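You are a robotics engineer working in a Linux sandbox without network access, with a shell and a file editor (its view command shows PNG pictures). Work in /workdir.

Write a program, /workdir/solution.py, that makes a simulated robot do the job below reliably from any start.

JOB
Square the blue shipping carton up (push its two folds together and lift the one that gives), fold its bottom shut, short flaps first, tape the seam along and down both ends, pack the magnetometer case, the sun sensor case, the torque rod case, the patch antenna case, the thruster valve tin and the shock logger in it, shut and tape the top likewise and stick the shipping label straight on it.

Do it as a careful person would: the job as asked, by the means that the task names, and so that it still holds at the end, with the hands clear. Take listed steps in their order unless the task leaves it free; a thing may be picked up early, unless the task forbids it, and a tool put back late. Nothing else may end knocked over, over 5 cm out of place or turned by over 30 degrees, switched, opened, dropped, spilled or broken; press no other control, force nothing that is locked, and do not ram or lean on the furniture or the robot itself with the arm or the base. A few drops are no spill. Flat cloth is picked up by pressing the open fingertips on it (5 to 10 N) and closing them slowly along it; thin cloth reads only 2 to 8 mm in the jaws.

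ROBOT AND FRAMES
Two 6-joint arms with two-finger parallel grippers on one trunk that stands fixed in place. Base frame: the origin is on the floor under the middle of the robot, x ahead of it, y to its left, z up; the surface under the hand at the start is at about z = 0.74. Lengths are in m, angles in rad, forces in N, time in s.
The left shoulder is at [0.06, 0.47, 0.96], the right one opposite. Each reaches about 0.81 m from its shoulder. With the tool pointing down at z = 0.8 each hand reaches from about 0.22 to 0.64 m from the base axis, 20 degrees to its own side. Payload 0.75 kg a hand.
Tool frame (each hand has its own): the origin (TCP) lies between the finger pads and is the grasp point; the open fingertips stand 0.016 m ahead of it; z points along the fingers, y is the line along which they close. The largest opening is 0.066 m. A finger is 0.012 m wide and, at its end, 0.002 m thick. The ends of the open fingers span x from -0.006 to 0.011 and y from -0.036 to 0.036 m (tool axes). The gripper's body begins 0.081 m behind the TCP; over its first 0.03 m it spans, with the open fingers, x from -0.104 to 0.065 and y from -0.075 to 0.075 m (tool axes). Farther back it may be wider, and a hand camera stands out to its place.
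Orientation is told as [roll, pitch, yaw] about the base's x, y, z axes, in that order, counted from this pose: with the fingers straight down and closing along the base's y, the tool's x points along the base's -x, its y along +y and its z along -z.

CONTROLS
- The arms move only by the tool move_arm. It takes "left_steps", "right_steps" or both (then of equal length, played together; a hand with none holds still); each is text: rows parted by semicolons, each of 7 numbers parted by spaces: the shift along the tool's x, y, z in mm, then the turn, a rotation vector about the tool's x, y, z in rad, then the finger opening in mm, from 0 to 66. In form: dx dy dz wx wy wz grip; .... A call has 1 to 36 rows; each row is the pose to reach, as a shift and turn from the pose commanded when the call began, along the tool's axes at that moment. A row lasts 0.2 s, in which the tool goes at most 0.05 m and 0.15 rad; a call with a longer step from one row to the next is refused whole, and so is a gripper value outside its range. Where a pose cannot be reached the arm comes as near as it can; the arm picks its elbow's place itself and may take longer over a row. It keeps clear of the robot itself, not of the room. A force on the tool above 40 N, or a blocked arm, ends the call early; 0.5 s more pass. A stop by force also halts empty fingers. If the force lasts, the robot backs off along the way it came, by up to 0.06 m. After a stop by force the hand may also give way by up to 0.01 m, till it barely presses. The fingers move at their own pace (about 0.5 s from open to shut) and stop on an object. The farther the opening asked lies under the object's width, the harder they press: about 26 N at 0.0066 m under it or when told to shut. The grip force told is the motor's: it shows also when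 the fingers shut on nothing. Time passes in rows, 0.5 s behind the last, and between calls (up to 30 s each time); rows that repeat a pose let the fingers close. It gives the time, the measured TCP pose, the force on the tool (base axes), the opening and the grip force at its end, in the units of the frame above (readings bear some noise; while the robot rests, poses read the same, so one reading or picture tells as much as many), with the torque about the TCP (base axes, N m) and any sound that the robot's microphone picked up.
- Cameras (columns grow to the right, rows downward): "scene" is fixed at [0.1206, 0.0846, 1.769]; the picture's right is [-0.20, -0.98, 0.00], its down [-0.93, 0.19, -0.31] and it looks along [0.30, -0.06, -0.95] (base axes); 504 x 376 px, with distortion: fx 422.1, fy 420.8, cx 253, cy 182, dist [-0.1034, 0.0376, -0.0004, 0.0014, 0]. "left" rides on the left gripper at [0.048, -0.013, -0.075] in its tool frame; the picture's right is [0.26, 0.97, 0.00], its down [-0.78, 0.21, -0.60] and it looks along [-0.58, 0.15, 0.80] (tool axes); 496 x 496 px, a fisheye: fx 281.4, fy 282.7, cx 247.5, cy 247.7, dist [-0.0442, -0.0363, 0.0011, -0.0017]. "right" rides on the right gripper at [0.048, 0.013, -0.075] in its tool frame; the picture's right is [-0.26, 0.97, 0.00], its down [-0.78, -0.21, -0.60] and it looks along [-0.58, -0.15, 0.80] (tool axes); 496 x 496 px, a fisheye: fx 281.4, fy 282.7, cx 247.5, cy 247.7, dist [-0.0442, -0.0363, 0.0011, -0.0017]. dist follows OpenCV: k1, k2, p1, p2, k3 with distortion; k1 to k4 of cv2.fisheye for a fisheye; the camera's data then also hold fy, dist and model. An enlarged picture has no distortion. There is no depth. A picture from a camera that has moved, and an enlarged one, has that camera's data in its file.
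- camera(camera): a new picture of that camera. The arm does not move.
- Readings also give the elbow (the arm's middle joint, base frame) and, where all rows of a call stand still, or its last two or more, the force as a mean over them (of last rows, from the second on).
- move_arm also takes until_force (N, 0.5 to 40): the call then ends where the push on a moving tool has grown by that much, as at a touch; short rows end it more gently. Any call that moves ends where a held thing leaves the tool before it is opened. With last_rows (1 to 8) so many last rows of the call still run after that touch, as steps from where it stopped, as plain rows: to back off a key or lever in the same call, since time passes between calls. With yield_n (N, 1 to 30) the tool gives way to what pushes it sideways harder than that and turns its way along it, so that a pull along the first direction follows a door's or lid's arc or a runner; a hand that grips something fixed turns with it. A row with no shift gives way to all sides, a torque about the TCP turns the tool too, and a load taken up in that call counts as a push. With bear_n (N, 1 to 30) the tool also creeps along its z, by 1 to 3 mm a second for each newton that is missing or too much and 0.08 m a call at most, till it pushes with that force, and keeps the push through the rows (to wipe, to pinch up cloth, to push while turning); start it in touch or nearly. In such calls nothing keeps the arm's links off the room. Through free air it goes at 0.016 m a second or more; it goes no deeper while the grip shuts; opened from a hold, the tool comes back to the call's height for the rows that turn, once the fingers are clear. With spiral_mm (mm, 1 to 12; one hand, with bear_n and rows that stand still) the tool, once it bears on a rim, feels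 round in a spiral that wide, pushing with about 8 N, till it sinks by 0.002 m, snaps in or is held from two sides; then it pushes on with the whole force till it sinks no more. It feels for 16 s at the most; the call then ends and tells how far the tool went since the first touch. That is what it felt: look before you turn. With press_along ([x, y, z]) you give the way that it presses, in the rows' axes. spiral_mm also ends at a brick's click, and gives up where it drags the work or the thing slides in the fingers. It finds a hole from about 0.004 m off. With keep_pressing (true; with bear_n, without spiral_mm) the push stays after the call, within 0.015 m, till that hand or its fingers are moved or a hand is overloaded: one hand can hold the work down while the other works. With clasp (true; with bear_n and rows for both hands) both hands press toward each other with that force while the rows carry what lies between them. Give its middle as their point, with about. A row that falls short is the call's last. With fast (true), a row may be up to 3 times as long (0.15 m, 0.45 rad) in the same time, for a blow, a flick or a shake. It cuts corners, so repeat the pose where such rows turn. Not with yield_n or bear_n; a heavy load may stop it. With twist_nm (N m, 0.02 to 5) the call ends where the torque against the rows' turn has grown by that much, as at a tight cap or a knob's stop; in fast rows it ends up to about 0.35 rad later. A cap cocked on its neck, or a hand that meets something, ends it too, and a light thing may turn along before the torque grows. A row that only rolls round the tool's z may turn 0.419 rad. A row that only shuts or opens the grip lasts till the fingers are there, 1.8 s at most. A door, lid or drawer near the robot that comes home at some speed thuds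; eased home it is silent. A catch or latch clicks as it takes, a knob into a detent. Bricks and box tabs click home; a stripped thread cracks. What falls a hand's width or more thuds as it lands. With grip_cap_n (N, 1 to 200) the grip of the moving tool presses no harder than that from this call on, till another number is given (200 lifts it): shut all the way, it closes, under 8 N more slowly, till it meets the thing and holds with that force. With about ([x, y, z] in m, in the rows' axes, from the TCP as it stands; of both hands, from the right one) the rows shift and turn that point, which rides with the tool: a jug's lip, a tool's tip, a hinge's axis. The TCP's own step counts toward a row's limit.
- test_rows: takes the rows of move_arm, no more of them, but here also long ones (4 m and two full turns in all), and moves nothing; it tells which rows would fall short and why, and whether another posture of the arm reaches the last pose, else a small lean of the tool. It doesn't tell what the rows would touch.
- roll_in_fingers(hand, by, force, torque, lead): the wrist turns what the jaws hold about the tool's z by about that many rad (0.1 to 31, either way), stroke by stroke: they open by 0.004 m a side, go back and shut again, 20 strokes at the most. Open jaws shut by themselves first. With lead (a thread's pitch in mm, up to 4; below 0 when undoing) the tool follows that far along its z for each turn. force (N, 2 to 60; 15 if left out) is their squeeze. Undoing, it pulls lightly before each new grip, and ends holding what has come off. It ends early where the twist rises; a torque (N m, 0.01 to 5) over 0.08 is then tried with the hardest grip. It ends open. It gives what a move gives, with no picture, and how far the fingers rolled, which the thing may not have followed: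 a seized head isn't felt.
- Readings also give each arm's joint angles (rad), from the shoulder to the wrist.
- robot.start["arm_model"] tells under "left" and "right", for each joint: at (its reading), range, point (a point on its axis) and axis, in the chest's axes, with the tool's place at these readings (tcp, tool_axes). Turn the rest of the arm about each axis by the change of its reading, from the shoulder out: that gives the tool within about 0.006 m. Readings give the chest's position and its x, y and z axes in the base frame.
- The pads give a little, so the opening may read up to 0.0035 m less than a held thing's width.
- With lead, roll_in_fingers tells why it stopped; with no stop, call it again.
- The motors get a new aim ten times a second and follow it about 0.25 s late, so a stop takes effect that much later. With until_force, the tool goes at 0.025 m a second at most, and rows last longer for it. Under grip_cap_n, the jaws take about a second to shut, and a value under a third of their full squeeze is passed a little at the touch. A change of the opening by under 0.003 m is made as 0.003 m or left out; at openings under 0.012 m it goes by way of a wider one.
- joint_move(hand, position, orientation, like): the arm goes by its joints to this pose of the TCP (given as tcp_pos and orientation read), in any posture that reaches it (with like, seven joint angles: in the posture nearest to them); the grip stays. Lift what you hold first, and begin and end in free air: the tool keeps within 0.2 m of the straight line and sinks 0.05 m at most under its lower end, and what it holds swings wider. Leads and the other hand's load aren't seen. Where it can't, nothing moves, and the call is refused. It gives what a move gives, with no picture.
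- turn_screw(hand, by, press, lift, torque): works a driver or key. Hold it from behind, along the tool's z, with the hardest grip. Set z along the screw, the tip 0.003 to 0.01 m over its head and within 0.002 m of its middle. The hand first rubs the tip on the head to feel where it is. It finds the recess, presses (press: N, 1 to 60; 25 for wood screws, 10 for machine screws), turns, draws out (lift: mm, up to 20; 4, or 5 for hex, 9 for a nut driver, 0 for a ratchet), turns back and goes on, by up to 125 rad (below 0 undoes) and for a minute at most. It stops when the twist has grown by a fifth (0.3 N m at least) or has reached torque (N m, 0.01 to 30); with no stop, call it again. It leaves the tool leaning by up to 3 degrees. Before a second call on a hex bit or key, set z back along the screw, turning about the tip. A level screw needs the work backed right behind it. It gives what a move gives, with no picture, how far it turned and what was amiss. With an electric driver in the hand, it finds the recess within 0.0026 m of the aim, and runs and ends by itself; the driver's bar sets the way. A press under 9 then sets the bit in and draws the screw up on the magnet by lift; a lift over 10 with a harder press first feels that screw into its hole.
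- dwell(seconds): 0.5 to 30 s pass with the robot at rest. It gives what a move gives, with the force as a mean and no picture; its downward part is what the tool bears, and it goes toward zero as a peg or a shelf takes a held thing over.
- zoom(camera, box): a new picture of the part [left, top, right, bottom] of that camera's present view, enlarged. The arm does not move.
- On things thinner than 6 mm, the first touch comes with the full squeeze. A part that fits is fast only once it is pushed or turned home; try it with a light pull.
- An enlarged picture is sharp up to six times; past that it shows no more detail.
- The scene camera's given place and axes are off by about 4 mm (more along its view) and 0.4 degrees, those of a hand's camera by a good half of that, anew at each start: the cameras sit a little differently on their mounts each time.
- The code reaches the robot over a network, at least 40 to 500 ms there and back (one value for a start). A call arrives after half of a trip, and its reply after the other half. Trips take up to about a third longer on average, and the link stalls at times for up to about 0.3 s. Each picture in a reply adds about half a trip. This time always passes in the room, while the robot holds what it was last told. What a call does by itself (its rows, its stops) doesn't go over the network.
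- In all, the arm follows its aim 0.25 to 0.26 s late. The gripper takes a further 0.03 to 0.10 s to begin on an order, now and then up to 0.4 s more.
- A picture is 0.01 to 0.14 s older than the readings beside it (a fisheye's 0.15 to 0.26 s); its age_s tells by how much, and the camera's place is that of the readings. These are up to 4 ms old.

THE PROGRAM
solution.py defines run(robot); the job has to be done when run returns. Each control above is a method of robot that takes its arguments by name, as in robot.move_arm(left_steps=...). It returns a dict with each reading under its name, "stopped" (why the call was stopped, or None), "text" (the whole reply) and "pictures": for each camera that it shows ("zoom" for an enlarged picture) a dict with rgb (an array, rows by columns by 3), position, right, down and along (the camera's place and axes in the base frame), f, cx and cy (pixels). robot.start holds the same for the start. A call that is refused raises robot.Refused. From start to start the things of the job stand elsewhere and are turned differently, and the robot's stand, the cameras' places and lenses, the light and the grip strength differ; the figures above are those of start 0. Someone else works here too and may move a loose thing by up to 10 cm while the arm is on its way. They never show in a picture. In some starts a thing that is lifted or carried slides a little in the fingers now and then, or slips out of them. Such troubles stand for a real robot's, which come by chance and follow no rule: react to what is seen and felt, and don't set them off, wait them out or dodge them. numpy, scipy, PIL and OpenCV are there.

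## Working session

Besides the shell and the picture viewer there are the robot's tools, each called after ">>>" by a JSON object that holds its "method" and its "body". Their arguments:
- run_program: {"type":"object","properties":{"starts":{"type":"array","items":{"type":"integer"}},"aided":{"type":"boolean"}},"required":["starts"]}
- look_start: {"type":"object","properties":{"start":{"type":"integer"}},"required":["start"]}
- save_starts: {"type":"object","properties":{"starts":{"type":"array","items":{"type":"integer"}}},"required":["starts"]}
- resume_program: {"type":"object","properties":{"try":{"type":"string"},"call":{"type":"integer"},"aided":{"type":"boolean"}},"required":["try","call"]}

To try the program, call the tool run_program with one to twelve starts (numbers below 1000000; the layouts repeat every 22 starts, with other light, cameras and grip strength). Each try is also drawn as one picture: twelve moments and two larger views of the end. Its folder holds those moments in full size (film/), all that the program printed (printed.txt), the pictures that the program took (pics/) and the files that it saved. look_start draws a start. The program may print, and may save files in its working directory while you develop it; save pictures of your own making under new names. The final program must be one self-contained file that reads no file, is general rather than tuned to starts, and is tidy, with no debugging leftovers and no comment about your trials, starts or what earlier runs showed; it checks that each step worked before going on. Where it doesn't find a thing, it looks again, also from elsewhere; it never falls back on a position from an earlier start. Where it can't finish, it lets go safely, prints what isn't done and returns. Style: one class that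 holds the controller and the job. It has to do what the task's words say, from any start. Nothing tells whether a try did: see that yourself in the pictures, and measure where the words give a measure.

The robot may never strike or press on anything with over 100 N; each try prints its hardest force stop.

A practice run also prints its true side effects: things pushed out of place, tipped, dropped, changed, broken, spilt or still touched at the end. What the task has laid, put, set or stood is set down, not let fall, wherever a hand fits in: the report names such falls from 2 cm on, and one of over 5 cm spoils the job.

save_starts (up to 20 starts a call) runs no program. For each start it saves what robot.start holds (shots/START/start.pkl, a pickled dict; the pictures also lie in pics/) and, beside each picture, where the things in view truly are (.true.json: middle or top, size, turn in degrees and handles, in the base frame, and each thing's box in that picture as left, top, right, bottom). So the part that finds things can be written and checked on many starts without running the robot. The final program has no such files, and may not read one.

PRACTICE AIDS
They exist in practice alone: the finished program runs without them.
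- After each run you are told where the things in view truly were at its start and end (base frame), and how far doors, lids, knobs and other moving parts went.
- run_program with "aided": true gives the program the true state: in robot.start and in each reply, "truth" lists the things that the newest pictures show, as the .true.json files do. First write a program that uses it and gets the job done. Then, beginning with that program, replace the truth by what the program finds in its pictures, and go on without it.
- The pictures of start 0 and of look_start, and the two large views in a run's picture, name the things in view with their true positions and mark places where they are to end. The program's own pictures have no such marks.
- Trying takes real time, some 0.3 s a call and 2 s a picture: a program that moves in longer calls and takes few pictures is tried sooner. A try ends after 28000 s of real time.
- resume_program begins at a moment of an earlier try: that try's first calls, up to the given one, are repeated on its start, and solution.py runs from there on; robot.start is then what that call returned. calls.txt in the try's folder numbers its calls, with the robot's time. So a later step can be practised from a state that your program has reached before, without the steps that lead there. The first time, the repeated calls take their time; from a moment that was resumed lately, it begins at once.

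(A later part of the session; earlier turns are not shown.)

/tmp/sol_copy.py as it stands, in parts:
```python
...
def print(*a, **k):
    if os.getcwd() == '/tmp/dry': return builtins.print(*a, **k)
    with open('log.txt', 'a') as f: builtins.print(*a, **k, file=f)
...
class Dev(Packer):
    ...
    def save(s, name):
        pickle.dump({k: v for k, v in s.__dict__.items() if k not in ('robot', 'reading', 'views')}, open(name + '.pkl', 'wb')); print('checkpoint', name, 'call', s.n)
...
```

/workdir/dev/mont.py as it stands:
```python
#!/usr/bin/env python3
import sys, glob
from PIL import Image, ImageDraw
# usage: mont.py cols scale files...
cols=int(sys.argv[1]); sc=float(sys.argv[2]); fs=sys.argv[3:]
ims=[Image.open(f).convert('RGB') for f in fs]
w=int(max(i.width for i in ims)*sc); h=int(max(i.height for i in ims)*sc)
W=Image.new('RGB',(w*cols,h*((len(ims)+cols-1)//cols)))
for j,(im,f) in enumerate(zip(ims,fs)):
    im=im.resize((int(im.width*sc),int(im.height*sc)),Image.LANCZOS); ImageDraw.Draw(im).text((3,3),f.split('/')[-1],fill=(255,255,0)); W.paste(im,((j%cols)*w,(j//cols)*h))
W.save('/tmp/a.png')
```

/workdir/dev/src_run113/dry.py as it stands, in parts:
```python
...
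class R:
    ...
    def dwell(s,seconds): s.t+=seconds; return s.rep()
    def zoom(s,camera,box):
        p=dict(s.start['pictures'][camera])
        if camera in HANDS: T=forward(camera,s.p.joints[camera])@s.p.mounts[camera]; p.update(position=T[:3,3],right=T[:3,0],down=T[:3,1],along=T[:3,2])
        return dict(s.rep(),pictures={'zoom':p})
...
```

View /tmp/a.png

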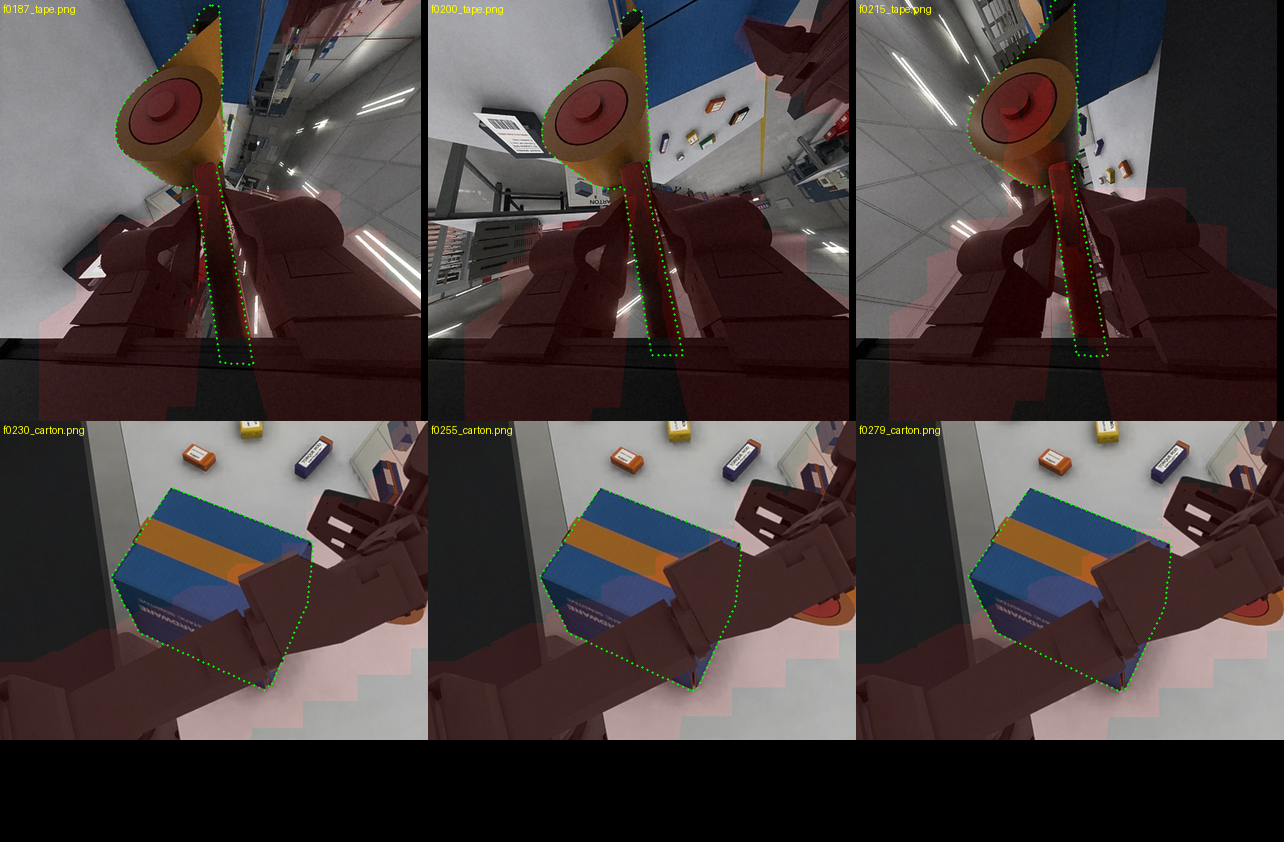

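```bash
cd /workdir/runs; grep -h "LIKE" 11[123]_start*/log.txt | awk '{print $3,$4,$5}' | sort -k3 -n | awk '$1=="carton"' | tail -6; awk '/^== 16/{p=1} p' 113_start110/log.txt | sed 's/| l .* | r/| r/' | cut -c1-130 | grep -v "^\[" ; python3 /workdir/dev/mont.py 2 0.7 113_start104/k0574_carton.png 113_start110/p17.png; cat /workdir/src/75_label.py
```

```text
carton left 0.28
carton right 0.32
carton right 0.37
carton left 0.41
carton right 0.43
carton left 0.76
== 16 stick the label on
  [540] fit carton scene 0.88 [ 0.339 -0.104  0.792] 148.1 [89. 90. 90. 90. 89.] 
  easiest take the label [35, 0] {'r': (0.49, [0.4, 0.3, 2.2, -2.2, 0.4, -2.2])}
  [544] fit shipping right 0.97 [ 0.653 -0.361  0.815] -1.8  [-0.1  0.4 -0.7  1.3  1.4  1.8]
  easiest lay the label [30, 40] {'r': (0.98, [0.5, 0.6, 1.4, 0.9, 1.8, -0.7]), 'l': (0.82, [-1.1, 0.6, 1.3, -0.5, 0.7, -0.3])}
  LIKE 551 shipping label scene 0.00
 truth None 
checkpoint s16 call 567
== 17 see that the label is straight
  [568] fit carton scene 0.76 [ 0.34  -0.103  0.792] 148.5 [89. 90. 90. 90. 89.] 
  [569] fit shipping scene 1.00 [ 0.307 -0.147  0.845] 154.7  
 truth None 
checkpoint s17 call 569
 truth None 

    # ------------------------------------------------------------ labelling

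    def at_label(self, L, along, up, pitch, skew):
        """The right hand, with one finger over the other, at the near end of a label."""
        tip = vec(along - LABEL_SIZE[0] / 2, 0, up)
        return L @ pointing(tip, vec(1, 0, 0), 90 - pitch, x=(0, 1, 0)) @ pitched(skew)

    def peeling(self, choice):
        """The right hand's poses: three on the way to the label's end, one at it, and three on the way up."""
        return [self.at_label(self.where(LABEL), along, up, *choice) for along, up in
                ((-0.06, 0.06), (-0.035, 0.01), (-0.01, 0), (0.012, -0.003), (0, 0.02), (-0.03, 0.07), (-0.1, 0.14))]

    def label_spot(self):
        """The label's place: along the middle of the near flap."""
        return self.where(CARTON) @ pose((0, 0.04, TOP))

    def laying(self, height, back=0.0, pitch=25):
        """The right hand, so high over the carton, with the label's far end in its place."""
        along = LABEL_SIZE[0] - math.sqrt(0.01 - height ** 2) - back
        return self.at_label(self.label_spot(), along, height, pitch, self.skew)

    def lowering(self):
        """The right hand's poses while the label comes down on the carton, its far end first."""
        poses = [self.laying(height) for height in (0.06, 0.05, 0.04, 0.03, 0.02, 0.012)]
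        return [shifted(poses[0], UP * 0.03), *poses]

    def take_label(self):
        """Pinch the end of the label that stands out from its feeder, and peel it off."""
        chosen = []

        def can_lay(skew):
            self.skew = skew
            return rehearse(RIGHT, self.lowering())[0] > 0.2

        def plan():
            skews = filter(can_lay, (0, 15, -15, 22, -30))
            choices = [(pitch, skew) for skew in skews for pitch in (35, 42, 28, 50, 22)]
            chosen[:] = self.easiest("take the label", choices, lambda choice: {RIGHT: self.peeling(choice)},
                                     LABEL, "feeder", opening=0.024, most=0.5)
            return {RIGHT: (chosen[1][RIGHT], OPEN)}

        self.approach(LABEL, plan)
        path = self.peeling(chosen[0])
        self.move({RIGHT: [path[1], (path[2], 0.024)]}, 0.06)
        self.move({RIGHT: path[3]}, 0.03, rest=1)
        self.set_grip({RIGHT: 0})
        self.move({RIGHT: path[4:6]}, 0.03)
        self.move({RIGHT: path[6]}, 0.05)
        self.hold(RIGHT, LABEL, inverse(self.where(LABEL)) @ path[3])
        self.skew, self.peeled = chosen[0][1], (self.posture(RIGHT), path)

    def check_feeder(self):
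        """See that the label has come off with the hand, which has to be out of the way by now."""
        L = self.taken_from[LABEL]
        if self.looks_like(LABEL, apply(L, circle(np.zeros(3), 0.025)), margin=0.15).mean() > 0.5:
            self.expect(LABEL, L, 0.005, 0.05)
            self.let_go(RIGHT, OPEN)
            raise Failed("the label is still on its feeder")

    def return_label(self):
        """Lay the held label back on its feeder, the way it came."""
        q, path = self.peeled
        self.travel(RIGHT, q)
        self.move({RIGHT: path[5:2:-1]}, 0.03)
        self.let_go(RIGHT, 0.024)
        self.move({RIGHT: path[2::-1]}, 0.05)

    def stick_label(self):
        """Lay the label's far end on the near flap, press it on with the left hand, let go and press on the rest."""
        L = self.label_spot()

        def finger(along, up, turn, tilt):
            return L @ pointing(vec(along, 0, up), heading(SQUARE + rad(turn)), tilt, x=(1, 0, 0))

        def paths(choice):
            return {RIGHT: self.lowering(), LEFT: [finger(0.038, 0.06, *choice), finger(-0.038, 0, *choice)]}

        def press(*alongs):
            for along in alongs:
                over, near, on = [finger(along, up, *choice) for up in (0.025, 0.008, 0)]
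                self.move({LEFT: [over, near]}, 0.06)
                self.move({LEFT: self.pressing(LEFT, on, -UP * 8)}, 0.03, rest=2)
                self.move({LEFT: over}, 0.06)

        choices = itertools.product((30, 50, 70), (40, 50))
        choice, q = self.easiest("lay the label", choices, paths, CARTON, laden=False, most=0.5)
        self.travel(RIGHT, q[RIGHT])
        self.check_feeder()
        self.move({RIGHT: self.lowering()[1:]}, 0.03)
        self.travel(LEFT, q[LEFT], 0)
        press(0.038, 0.005)
        self.let_go(RIGHT, 0.012)
        self.move({RIGHT: [self.laying(0.012, 0.03), self.laying(0.04, 0.045, 35)]}, 0.04)
        press(-0.038)
        self.move({LEFT: finger(0, 0.08, *choice)})
        self.park(*HANDS)
        self.expect(LABEL, L, 0.01, 0.1)

    def label(self):
        self.see_carton()
        if not self.holding[RIGHT]:
            self.take_label()
        self.stick_label()

    def check_label(self):
        self.see_carton()
        if not self.see(LABEL, SCENE, 0.015):
            raise Failed("the label isn't seen on the carton")
        if apart(self.where(LABEL), self.where(CARTON))[1] > rad(8):
            raise Failed("the label is crooked")
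```

View /tmp/a.png

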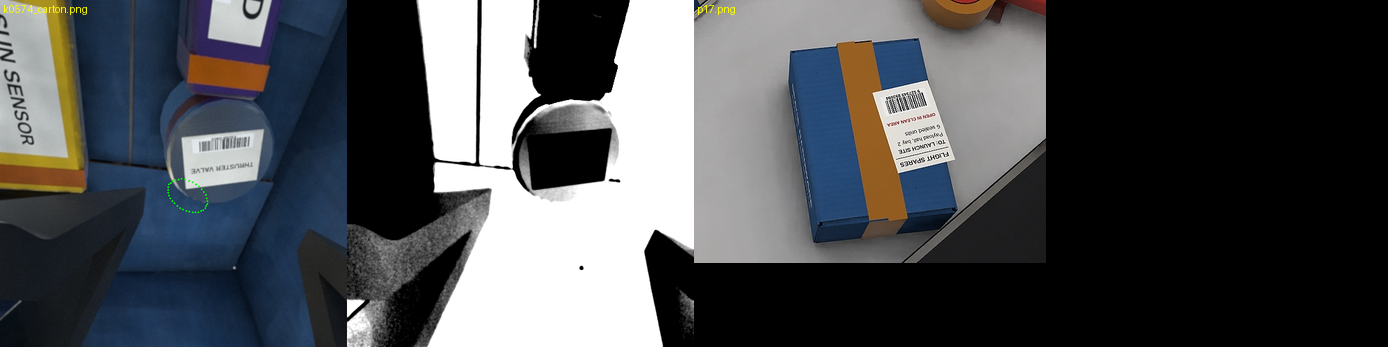

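```bash
cd /workdir/runs; python3 - <<'EOF'
import glob,re,math,numpy as np
for d in sorted(glob.glob('*_start*'),key=lambda d:int(d.split('_')[0])):
    try: t=open(d+'/log.txt').read()
    except: continue
    if '== 17' not in t: continue
    a=t[t.index('== 16'):] if '== 16' in t else t
    c=re.findall(r'fit carton scene \S+ \[(.*?)\] (\S+)',a); l=re.findall(r'fit shipping scene (\S+) \[(.*?)\] (\S+)',a); e=re.findall(r'take the label (\[.*?\]) .*?\((\S+),',a); f=re.findall(r'fit shipping right (\S+) \[(.*?)\] (\S+)',a); e2=re.findall(r"lay the label (\[.*?\]) \{'r': \((\S+), (\[.*?\])",a)
    if not(c and l and e): continue
    C=np.array(c[-1][0].split(),float); y=float(c[-1][1]); L=np.array(l[-1][1].split(),float); dd=L-C; s,co=math.sin(math.radians(y)),math.cos(math.radians(y))
    print(d,int(d.split('start')[1])%22,'ang %.1f'%(float(l[-1][2])-y),'along %.0f across %.0f'%(1000*(dd[0]*co+dd[1]*s),1000*(-dd[0]*s+dd[1]*co)),'yaw',y,e[-1][0],e2[-1][2] if e2 else '')
EOF
```

```text
100_start14 14 ang 0.1 along -2 across 38 yaw 149.1 [35, 0] [0.5, 0.7, 1.3, 0.9, 1.8, -0.6]
102_start34 12 ang 0.0 along 6 across 40 yaw 150.9 [35, 0] [0.5, 0.7, 1.3, 0.9, 1.9, -0.7]
102_start29 7 ang 0.6 along 7 across 41 yaw 155.7 [50, -15] [0.4, 0.6, 1.4, 1.0, 1.7, -0.8]
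102_start23 1 ang -0.3 along 2 across 38 yaw 150.3 [50, 0] [0.5, 0.7, 1.3, 0.9, 1.8, -0.7]
102_start27 5 ang -0.6 along 4 across 41 yaw 154.6 [35, 0] [0.5, 0.7, 1.2, 0.9, 1.9, -0.7]
102_start26 4 ang 0.5 along 2 across 44 yaw 158.3 [35, 0] [0.5, 0.8, 1.0, 0.9, 2.0, -0.7]
102_start24 2 ang 0.1 along 1 across 35 yaw 151.0 [35, 0] [0.5, 0.7, 1.3, 0.9, 1.9, -0.7]
102_start30 8 ang -1.1 along 6 across 37 yaw 151.1 [35, 0] [0.5, 0.7, 1.3, 0.9, 1.9, -0.7]
104_start47 3 ang 0.0 along 5 across 41 yaw 151.6 [35, 0] [0.4, 0.8, 1.2, 0.9, 1.9, -0.6]
104_start50 6 ang -1.7 along 3 across 37 yaw 147.8 [35, 15] [0.5, 0.8, 1.1, 0.8, 2.1, -0.6]
104_start41 19 ang 0.2 along 1 across 41 yaw 147.0 [35, 0] [0.4, 0.6, 1.4, 0.9, 1.8, -0.7]
104_start44 0 ang -0.7 along 1 across 40 yaw 148.1 [35, 0] [0.5, 0.7, 1.4, 0.9, 1.8, -0.7]
104_start40 18 ang 0.5 along 4 across 39 yaw 149.4 [35, 0] [0.5, 0.7, 1.3, 0.9, 1.8, -0.7]
104_start37 15 ang 1.2 along 5 across 44 yaw 147.4 [35, 0] [0.5, 0.7, 1.4, 0.9, 1.8, -0.7]
104_start36 14 ang 0.6 along 4 across 44 yaw 149.0 [35, 0] [0.5, 0.7, 1.4, 0.9, 1.8, -0.7]
104_start33 11 ang 0.4 along 0 across 40 yaw 147.7 [35, 0] [0.5, 0.6, 1.4, 0.9, 1.8, -0.7]
107_start54 10 ang 0.6 along 3 across 39 yaw 147.3 [35, 0] [0.4, 0.6, 1.4, 0.9, 1.8, -0.7]
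107_start48 4 ang 0.5 along 5 across 40 yaw 149.4 [35, 0] [0.5, 0.7, 1.3, 0.9, 1.8, -0.7]
107_start51 7 ang -0.2 along 7 across 42 yaw 150.6 [50, 0] [0.5, 0.7, 1.3, 0.9, 1.9, -0.7]
107_start45 1 ang 1.1 along 1 across 37 yaw 148.7 [50, 0] [0.4, 0.7, 1.4, 0.9, 1.8, -0.7]
107_start75 9 ang -0.4 along 7 across 42 yaw 148.5 [35, 0] [0.5, 0.7, 1.4, 0.9, 1.8, -0.7]
111_start76 10 ang 0.5 along 0 across 38 yaw 147.0 [35, 0] [0.4, 0.6, 1.4, 0.9, 1.8, -0.7]
111_start72 6 ang -0.2 along 3 across 41 yaw 149.8 [35, 15] [0.5, 0.8, 1.0, 0.8, 2.1, -0.6]
111_start78 12 ang 0.1 along 9 across 40 yaw 151.1 [35, 0] [0.5, 0.7, 1.3, 0.9, 1.9, -0.7]
111_start73 7 ang 0.7 along 9 across 42 yaw 148.6 [35, 0] [0.5, 0.7, 1.4, 0.9, 1.8, -0.7]
111_start71 5 ang 0.1 along 1 across 39 yaw 158.9 [35, 0] [0.5, 0.8, 1.0, 0.9, 2.0, -0.6]
111_start77 11 ang 0.0 along 1 across 38 yaw 148.5 [35, 0] [0.5, 0.7, 1.4, 0.9, 1.8, -0.7]
111_start70 4 ang 0.1 along 6 across 43 yaw 153.9 [35, 0] [0.5, 0.8, 1.2, 0.9, 1.9, -0.7]
111_start68 2 ang 0.4 along 2 across 41 yaw 148.5 [35, 0] [0.5, 0.7, 1.4, 0.9, 1.8, -0.7]
111_start74 8 ang -0.5 along 7 across 40 yaw 152.1 [35, 0] [0.5, 0.7, 1.2, 0.9, 1.9, -0.7]
111_start69 3 ang 0.1 along 3 across 42 yaw 150.6 [35, 0] [0.4, 0.8, 1.1, 0.9, 2.0, -0.6]
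111_start67 1 ang -0.2 along -1 across 38 yaw 148.2 [50, 0] [0.5, 0.7, 1.4, 0.9, 1.8, -0.7]
111_start66 0 ang -0.2 along 2 across 39 yaw 149.0 [35, 0] [0.5, 0.7, 1.4, 0.9, 1.8, -0.7]
112_start88 0 ang 0.1 along 1 across 38 yaw 148.4 [35, 0] [0.5, 0.7, 1.4, 0.9, 1.8, -0.7]
112_start90 2 ang 0.6 along 2 across 41 yaw 149.3 [35, 0] [0.5, 0.7, 1.3, 0.9, 1.8, -0.7]
112_start85 19 ang -0.1 along -2 across 41 yaw 147.6 [35, 0] [0.4, 0.6, 1.4, 0.9, 1.8, -0.7]
112_start84 18 ang 0.1 along -3 across 41 yaw 148.5 [35, 0] [0.5, 0.7, 1.3, 0.9, 1.8, -0.7]
112_start97 9 ang 0.5 along -0 across 40 yaw 151.2 [35, 0] [0.5, 0.7, 1.3, 0.9, 1.9, -0.7]
112_start80 14 ang 1.4 along 3 across 43 yaw 147.2 [35, 0] [0.4, 0.6, 1.4, 0.9, 1.8, -0.7]
112_start83 17 ang -0.6 along -3 across 35 yaw 149.3 [50, 0] [0.5, 0.7, 1.3, 0.9, 1.8, -0.7]
112_start89 1 ang -0.3 along -2 across 37 yaw 148.3 [50, 0] [0.5, 0.7, 1.4, 0.9, 1.8, -0.7]
112_start79 13 ang 0.1 along 1 across 39 yaw 149.6 [35, 0] [0.5, 0.7, 1.4, 0.9, 1.8, -0.7]
112_start81 15 ang 1.6 along 3 across 41 yaw 147.7 [35, 0] [0.4, 0.7, 1.4, 0.9, 1.8, -0.7]
113_start110 0 ang 6.2 along 5 across 55 yaw 148.5 [35, 0] [0.5, 0.6, 1.4, 0.9, 1.8, -0.7]
113_start105 17 ang -1.2 along -4 across 36 yaw 148.1 [50, 0] [0.5, 0.7, 1.4, 0.9, 1.8, -0.7]
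113_start107 19 ang 0.1 along 2 across 39 yaw 147.8 [35, 0] [0.5, 0.7, 1.4, 0.9, 1.8, -0.7]
113_start103 15 ang 0.6 along 1 across 39 yaw 148.3 [35, 0] [0.5, 0.7, 1.4, 0.9, 1.8, -0.7]
113_start100 12 ang 0.6 along 5 across 41 yaw 148.0 [35, 0] [0.5, 0.7, 1.4, 0.9, 1.8, -0.7]
113_start101 13 ang -0.2 along 0 across 38 yaw 148.4 [35, 0] [0.5, 0.7, 1.4, 0.9, 1.8, -0.7]
113_start102 14 ang 0.7 along 3 across 41 yaw 149.2 [35, 0] [0.5, 0.7, 1.4, 0.9, 1.8, -0.7]
113_start118 8 ang -1.1 along 2 across 40 yaw 150.2 [35, 0] [0.5, 0.7, 1.3, 0.9, 1.9, -0.7]
```

```bash
cd /workdir; sed -n '540,560p' runs/113_start110/calls.txt | cut -c1-60;  grep -n "^\[54[5-9]\]\|^\[55[0-3]\]" runs/113_start110/log.txt | sed 's/| l .* | r/| r/' | cut -c1-120; grep "LIKE.*shipping" runs/113_start100/log.txt runs/113_start102/log.txt; cat > solution.py <<'EOF'
from PIL import Image
def run(robot):
    robot.dwell(seconds=0.5)
    for cam, box in (('right', [0, 0, 495, 495]), ('scene', [120, 60, 400, 300])):
        Image.fromarray(robot.zoom(camera=cam, box=box)['pictures']['zoom']['rgb']).save('peek_%s.png' % cam)
EOF
```

```text
540 1335.0 s zoom
541 1343.5 s move_arm
542 1346.1 s move_arm
543 1347.3 s dwell
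544 1347.4 s zoom
545 1350.9 s move_arm
546 1352.6 s move_arm
547 1354.0 s move_arm
548 1360.7 s move_arm
549 1365.3 s move_arm
550 1373.3 s move_arm
551 1373.4 s zoom
552 1377.9 s move_arm
553 1385.4 s move_arm
554 1387.1 s move_arm
555 1389.3 s move_arm
556 1390.8 s move_arm
557 1393.1 s move_arm
558 1395.4 s move_arm
559 1397.0 s move_arm
560 1398.5 s move_arm
504:[545] t=1351 mv | r [ 0.587 -0.358  0.817] e[1 1 2] F[-6 -2  2] g23.8
505:[546] t=1353 mv | r [ 0.608 -0.359  0.812] e[0 0 0] F[-5 -1  2] g23.8
506:[548] t=1361 mv | r [ 0.565 -0.357  0.883] e[-1  1 -2] F[ 5  0 -3] g0.0/33
507:[549] t=1365 mv | r [ 0.496 -0.355  0.954] e[ 0  1 -1] F[ 5  1 -2] g0.0/33
510:[552] t=1378 mv | r [ 0.354 -0.16   0.859] e[0 0 3] F[-7 -4  4] g0.0/33
runs/113_start100/log.txt:  LIKE 536 shipping label scene 0.00
runs/113_start102/log.txt:  LIKE 578 shipping label scene 0.00
```

>>> {"method": "resume_program", "body": {"try": "113_start110", "call": 551}}

```text
start 110: the program ran to its end; ended at 1375 s after 3 calls; force stops 1, the hardest at 44 N; side effects: ship label is still touched; picture: runs/116_start110/film.png
truly, at the start (base frame, m): blue shipping carton middle [0.391, -0.018, 0.742], turned -96.0 degrees; magnetometer case middle [0.532, 0.235, 0.754], turned -41.0 degrees; blue shipping carton inside top [0.346, -0.013, 0.828], turned -96.0 degrees; sun sensor case middle [0.585, 0.082, 0.753], turned 87.0 degrees; torque rod case middle [0.401, 0.359, 0.754], turned -23.0 degrees; patch antenna case middle [0.442, 0.158, 0.751], turned 100.0 degrees; thruster valve tin middle [0.303, 0.316, 0.756], turned 8.0 degrees; shock logger middle [0.333, 0.212, 0.75], turned 44.0 degrees; shipping label middle [0.658, -0.362, 0.815], turned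 -92.0 degrees; blue shipping carton back wall middle [0.374, -0.187, 0.752], turned to 178.0 degrees (shut 90.0, open 0.0); blue shipping carton back bottom flap middle [0.28, -0.177, 0.752], turned to 0.0 degrees (shut 90.0, open 0.0); blue shipping carton front bottom flap middle [0.297, -0.008, 0.742], turned to 0.0 degrees (shut 90.0, open 0.0); blue shipping carton left wall middle [0.394, 0.017, 0.749], turned to 2.0 degrees (shut 90.0, open 0.0); blue shipping carton left bottom flap middle [0.305, 0.026, 0.749], turned to 0.0 degrees (shut 90.0, open 0.0); blue shipping carton back top flap middle [0.467, -0.196, 0.752], turned to 0.0 degrees (shut 90.0, open 0.0); blue shipping carton front top flap middle [0.484, -0.027, 0.742], turned to 0.0 degrees (shut 90.0, open 0.0)
truly, at the end (base frame, m): blue shipping carton middle [0.39, -0.032, 0.792], turned -32.0 degrees; magnetometer case middle [0.425, -0.116, 0.761], turned 143.0 degrees; blue shipping carton inside top [0.343, -0.105, 0.748], turned -32.0 degrees; torque rod case middle [0.38, -0.166, 0.761], turned 150.0 degrees; patch antenna case middle [0.297, -0.031, 0.758], turned 153.0 degrees; thruster valve tin middle [0.312, -0.128, 0.761], turned 62.0 degrees; shock logger middle [0.26, -0.089, 0.757], turned -31.0 degrees; shipping label middle [0.298, -0.142, 0.904], turned 65.0 degrees; blue shipping carton back top flap middle [0.317, -0.14, 0.843], turned to 90.0 degrees (shut 90.0, open 0.0); blue shipping carton right top flap middle [0.409, -0.145, 0.839], turned to 90.0 degrees (shut 90.0, open 0.0); blue shipping carton front top flap middle [0.367, -0.068, 0.843], turned to 90.3 degrees (shut 90.0, open 0.0); blue shipping carton left top flap middle [0.275, -0.063, 0.839], turned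 to 90.0 degrees (shut 90.0, open 0.0); blue shipping carton back wall middle [0.294, -0.177, 0.792], turned to 88.8 degrees (shut 90.0, open 0.0); blue shipping carton right wall middle [0.445, -0.169, 0.792], turned to 91.2 degrees (shut 90.0, open 0.0); blue shipping carton back bottom flap middle [0.317, -0.14, 0.742], turned to 90.0 degrees (shut 90.0, open 0.0); blue shipping carton front bottom flap middle [0.367, -0.068, 0.742], turned to 90.0 degrees (shut 90.0, open 0.0)
truly, parts that move: blue shipping carton back wall turns from 90 (shut) to 0 (open) degrees: 178 at the start, 45 to 178 on the way, 88.8 at the end; blue shipping carton back bottom flap turns from 90 (shut) to 0 (open) degrees: 0 at the start, -0.2 to 90.3 on the way, 90 at the end; blue shipping carton front bottom flap turns from 90 (shut) to 0 (open) degrees: 0 at the start, 0 to 90.3 on the way, 90 at the end; blue shipping carton left wall turns from 90 (shut) to 0 (open) degrees: 2 at the start, 2 to 135 on the way, 91.2 at the end; blue shipping carton left bottom flap turns from 90 (shut) to 0 (open) degrees: 0 at the start, 0 to 151.2 on the way, 89.8 at the end; blue shipping carton back top flap turns from 90 (shut) to 0 (open) degrees: 0 at the start, -1.2 to 90.3 on the way, 90 at the end; blue shipping carton front top flap turns from 90 (shut) to 0 (open) degrees: 0 at the start, -1 to 90.3 on the way, 90.3 at the end; blue shipping carton left top flap turns from 90 (shut) to 0 (open) degrees: 0 at the start, 0 to 143.6 on the way, 90 at the end
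```

>>> {"method": "resume_program", "body": {"try": "113_start100", "call": 536}}

```text
start 100: the program ran to its end; ended at 1507 s after 3 calls; force stops 0; side effects: ship label is still touched; picture: runs/117_start100/film.png
truly, at the start (base frame, m): blue shipping carton middle [0.42, 0.055, 0.742], turned -90.0 degrees; magnetometer case middle [0.663, 0.275, 0.754], turned -92.0 degrees; blue shipping carton inside top [0.375, 0.055, 0.828], turned -90.0 degrees; sun sensor case middle [0.514, 0.262, 0.753], turned -75.0 degrees; torque rod case middle [0.603, 0.081, 0.754], turned 78.0 degrees; patch antenna case middle [0.407, 0.405, 0.751], turned 53.0 degrees; thruster valve tin middle [0.539, 0.415, 0.756], turned -114.0 degrees; shock logger middle [0.29, 0.425, 0.75], turned 98.0 degrees; shipping label middle [0.685, -0.35, 0.815], turned -90.0 degrees; blue shipping carton back bottom flap middle [0.326, -0.115, 0.752], turned to 0.0 degrees (shut 90.0, open 0.0); blue shipping carton front bottom flap middle [0.326, 0.055, 0.742], turned to 0.0 degrees (shut 90.0, open 0.0); blue shipping carton back wall middle [0.42, -0.115, 0.752], turned to 178.0 degrees (shut 90.0, open 0.0); blue shipping carton left bottom flap middle [0.33, 0.09, 0.749], turned to 0.0 degrees (shut 90.0, open 0.0); blue shipping carton left wall middle [0.42, 0.09, 0.749], turned to 2.0 degrees (shut 90.0, open 0.0); blue shipping carton back top flap middle [0.514, -0.115, 0.752], turned to 0.0 degrees (shut 90.0, open 0.0); blue shipping carton front top flap middle [0.514, 0.055, 0.742], turned to 0.0 degrees (shut 90.0, open 0.0)
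truly, at the end (base frame, m): blue shipping carton middle [0.389, -0.026, 0.792], turned -32.0 degrees; magnetometer case middle [0.423, -0.107, 0.761], turned -38.0 degrees; blue shipping carton inside top [0.343, -0.099, 0.748], turned -32.0 degrees; sun sensor case middle [0.373, -0.049, 0.756], turned 146.0 degrees; patch antenna case middle [0.296, -0.022, 0.758], turned 64.0 degrees; thruster valve tin middle [0.313, -0.125, 0.759], turned -59.0 degrees; shock logger middle [0.255, -0.08, 0.757], turned -38.0 degrees; shipping label middle [0.308, -0.126, 0.904], turned 58.0 degrees; blue shipping carton back top flap middle [0.317, -0.135, 0.843], turned to 89.9 degrees (shut 90.0, open 0.0); blue shipping carton right top flap middle [0.409, -0.14, 0.839], turned to 90.0 degrees (shut 90.0, open 0.0); blue shipping carton front top flap middle [0.366, -0.062, 0.843], turned to 90.3 degrees (shut 90.0, open 0.0); blue shipping carton back wall middle [0.294, -0.171, 0.792], turned to 89.2 degrees (shut 90.0, open 0.0); blue shipping carton left top flap middle [0.275, -0.057, 0.839], turned to 90.0 degrees (shut 90.0, open 0.0); blue shipping carton right wall middle [0.445, -0.164, 0.792], turned to 90.8 degrees (shut 90.0, open 0.0); blue shipping carton back bottom flap middle [0.317, -0.135, 0.742], turned to 90.0 degrees (shut 90.0, open 0.0); blue shipping carton front bottom flap middle [0.366, -0.062, 0.742], turned to 90.0 degrees (shut 90.0, open 0.0)
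truly, parts that move: blue shipping carton back bottom flap turns from 90 (shut) to 0 (open) degrees: 0 at the start, -0.5 to 90.3 on the way, 90 at the end; blue shipping carton front bottom flap turns from 90 (shut) to 0 (open) degrees: 0 at the start, 0 to 90.3 on the way, 90 at the end; blue shipping carton back wall turns from 90 (shut) to 0 (open) degrees: 178 at the start, 45 to 178 on the way, 89.2 at the end; blue shipping carton left bottom flap turns from 90 (shut) to 0 (open) degrees: 0 at the start, 0 to 150.5 on the way, 89.8 at the end; blue shipping carton left wall turns from 90 (shut) to 0 (open) degrees: 2 at the start, 2 to 135 on the way, 90.8 at the end; blue shipping carton back top flap turns from 90 (shut) to 0 (open) degrees: 0 at the start, -0.8 to 90.3 on the way, 89.9 at the end; blue shipping carton front top flap turns from 90 (shut) to 0 (open) degrees: 0 at the start, -0.3 to 90.3 on the way, 90.3 at the end; blue shipping carton left top flap turns from 90 (shut) to 0 (open) degrees: 0 at the start, 0 to 143.6 on the way, 90 at the end
```

```bash
cd /workdir/runs; ls -d 11[5-9]*; python3 /workdir/dev/mont.py 4 0.7 116_start110/peek_right.png 116_start110/peek_scene.png 117_start100/peek_right.png 117_start100/peek_scene.png
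```

```text
116_start110
117_start100
```

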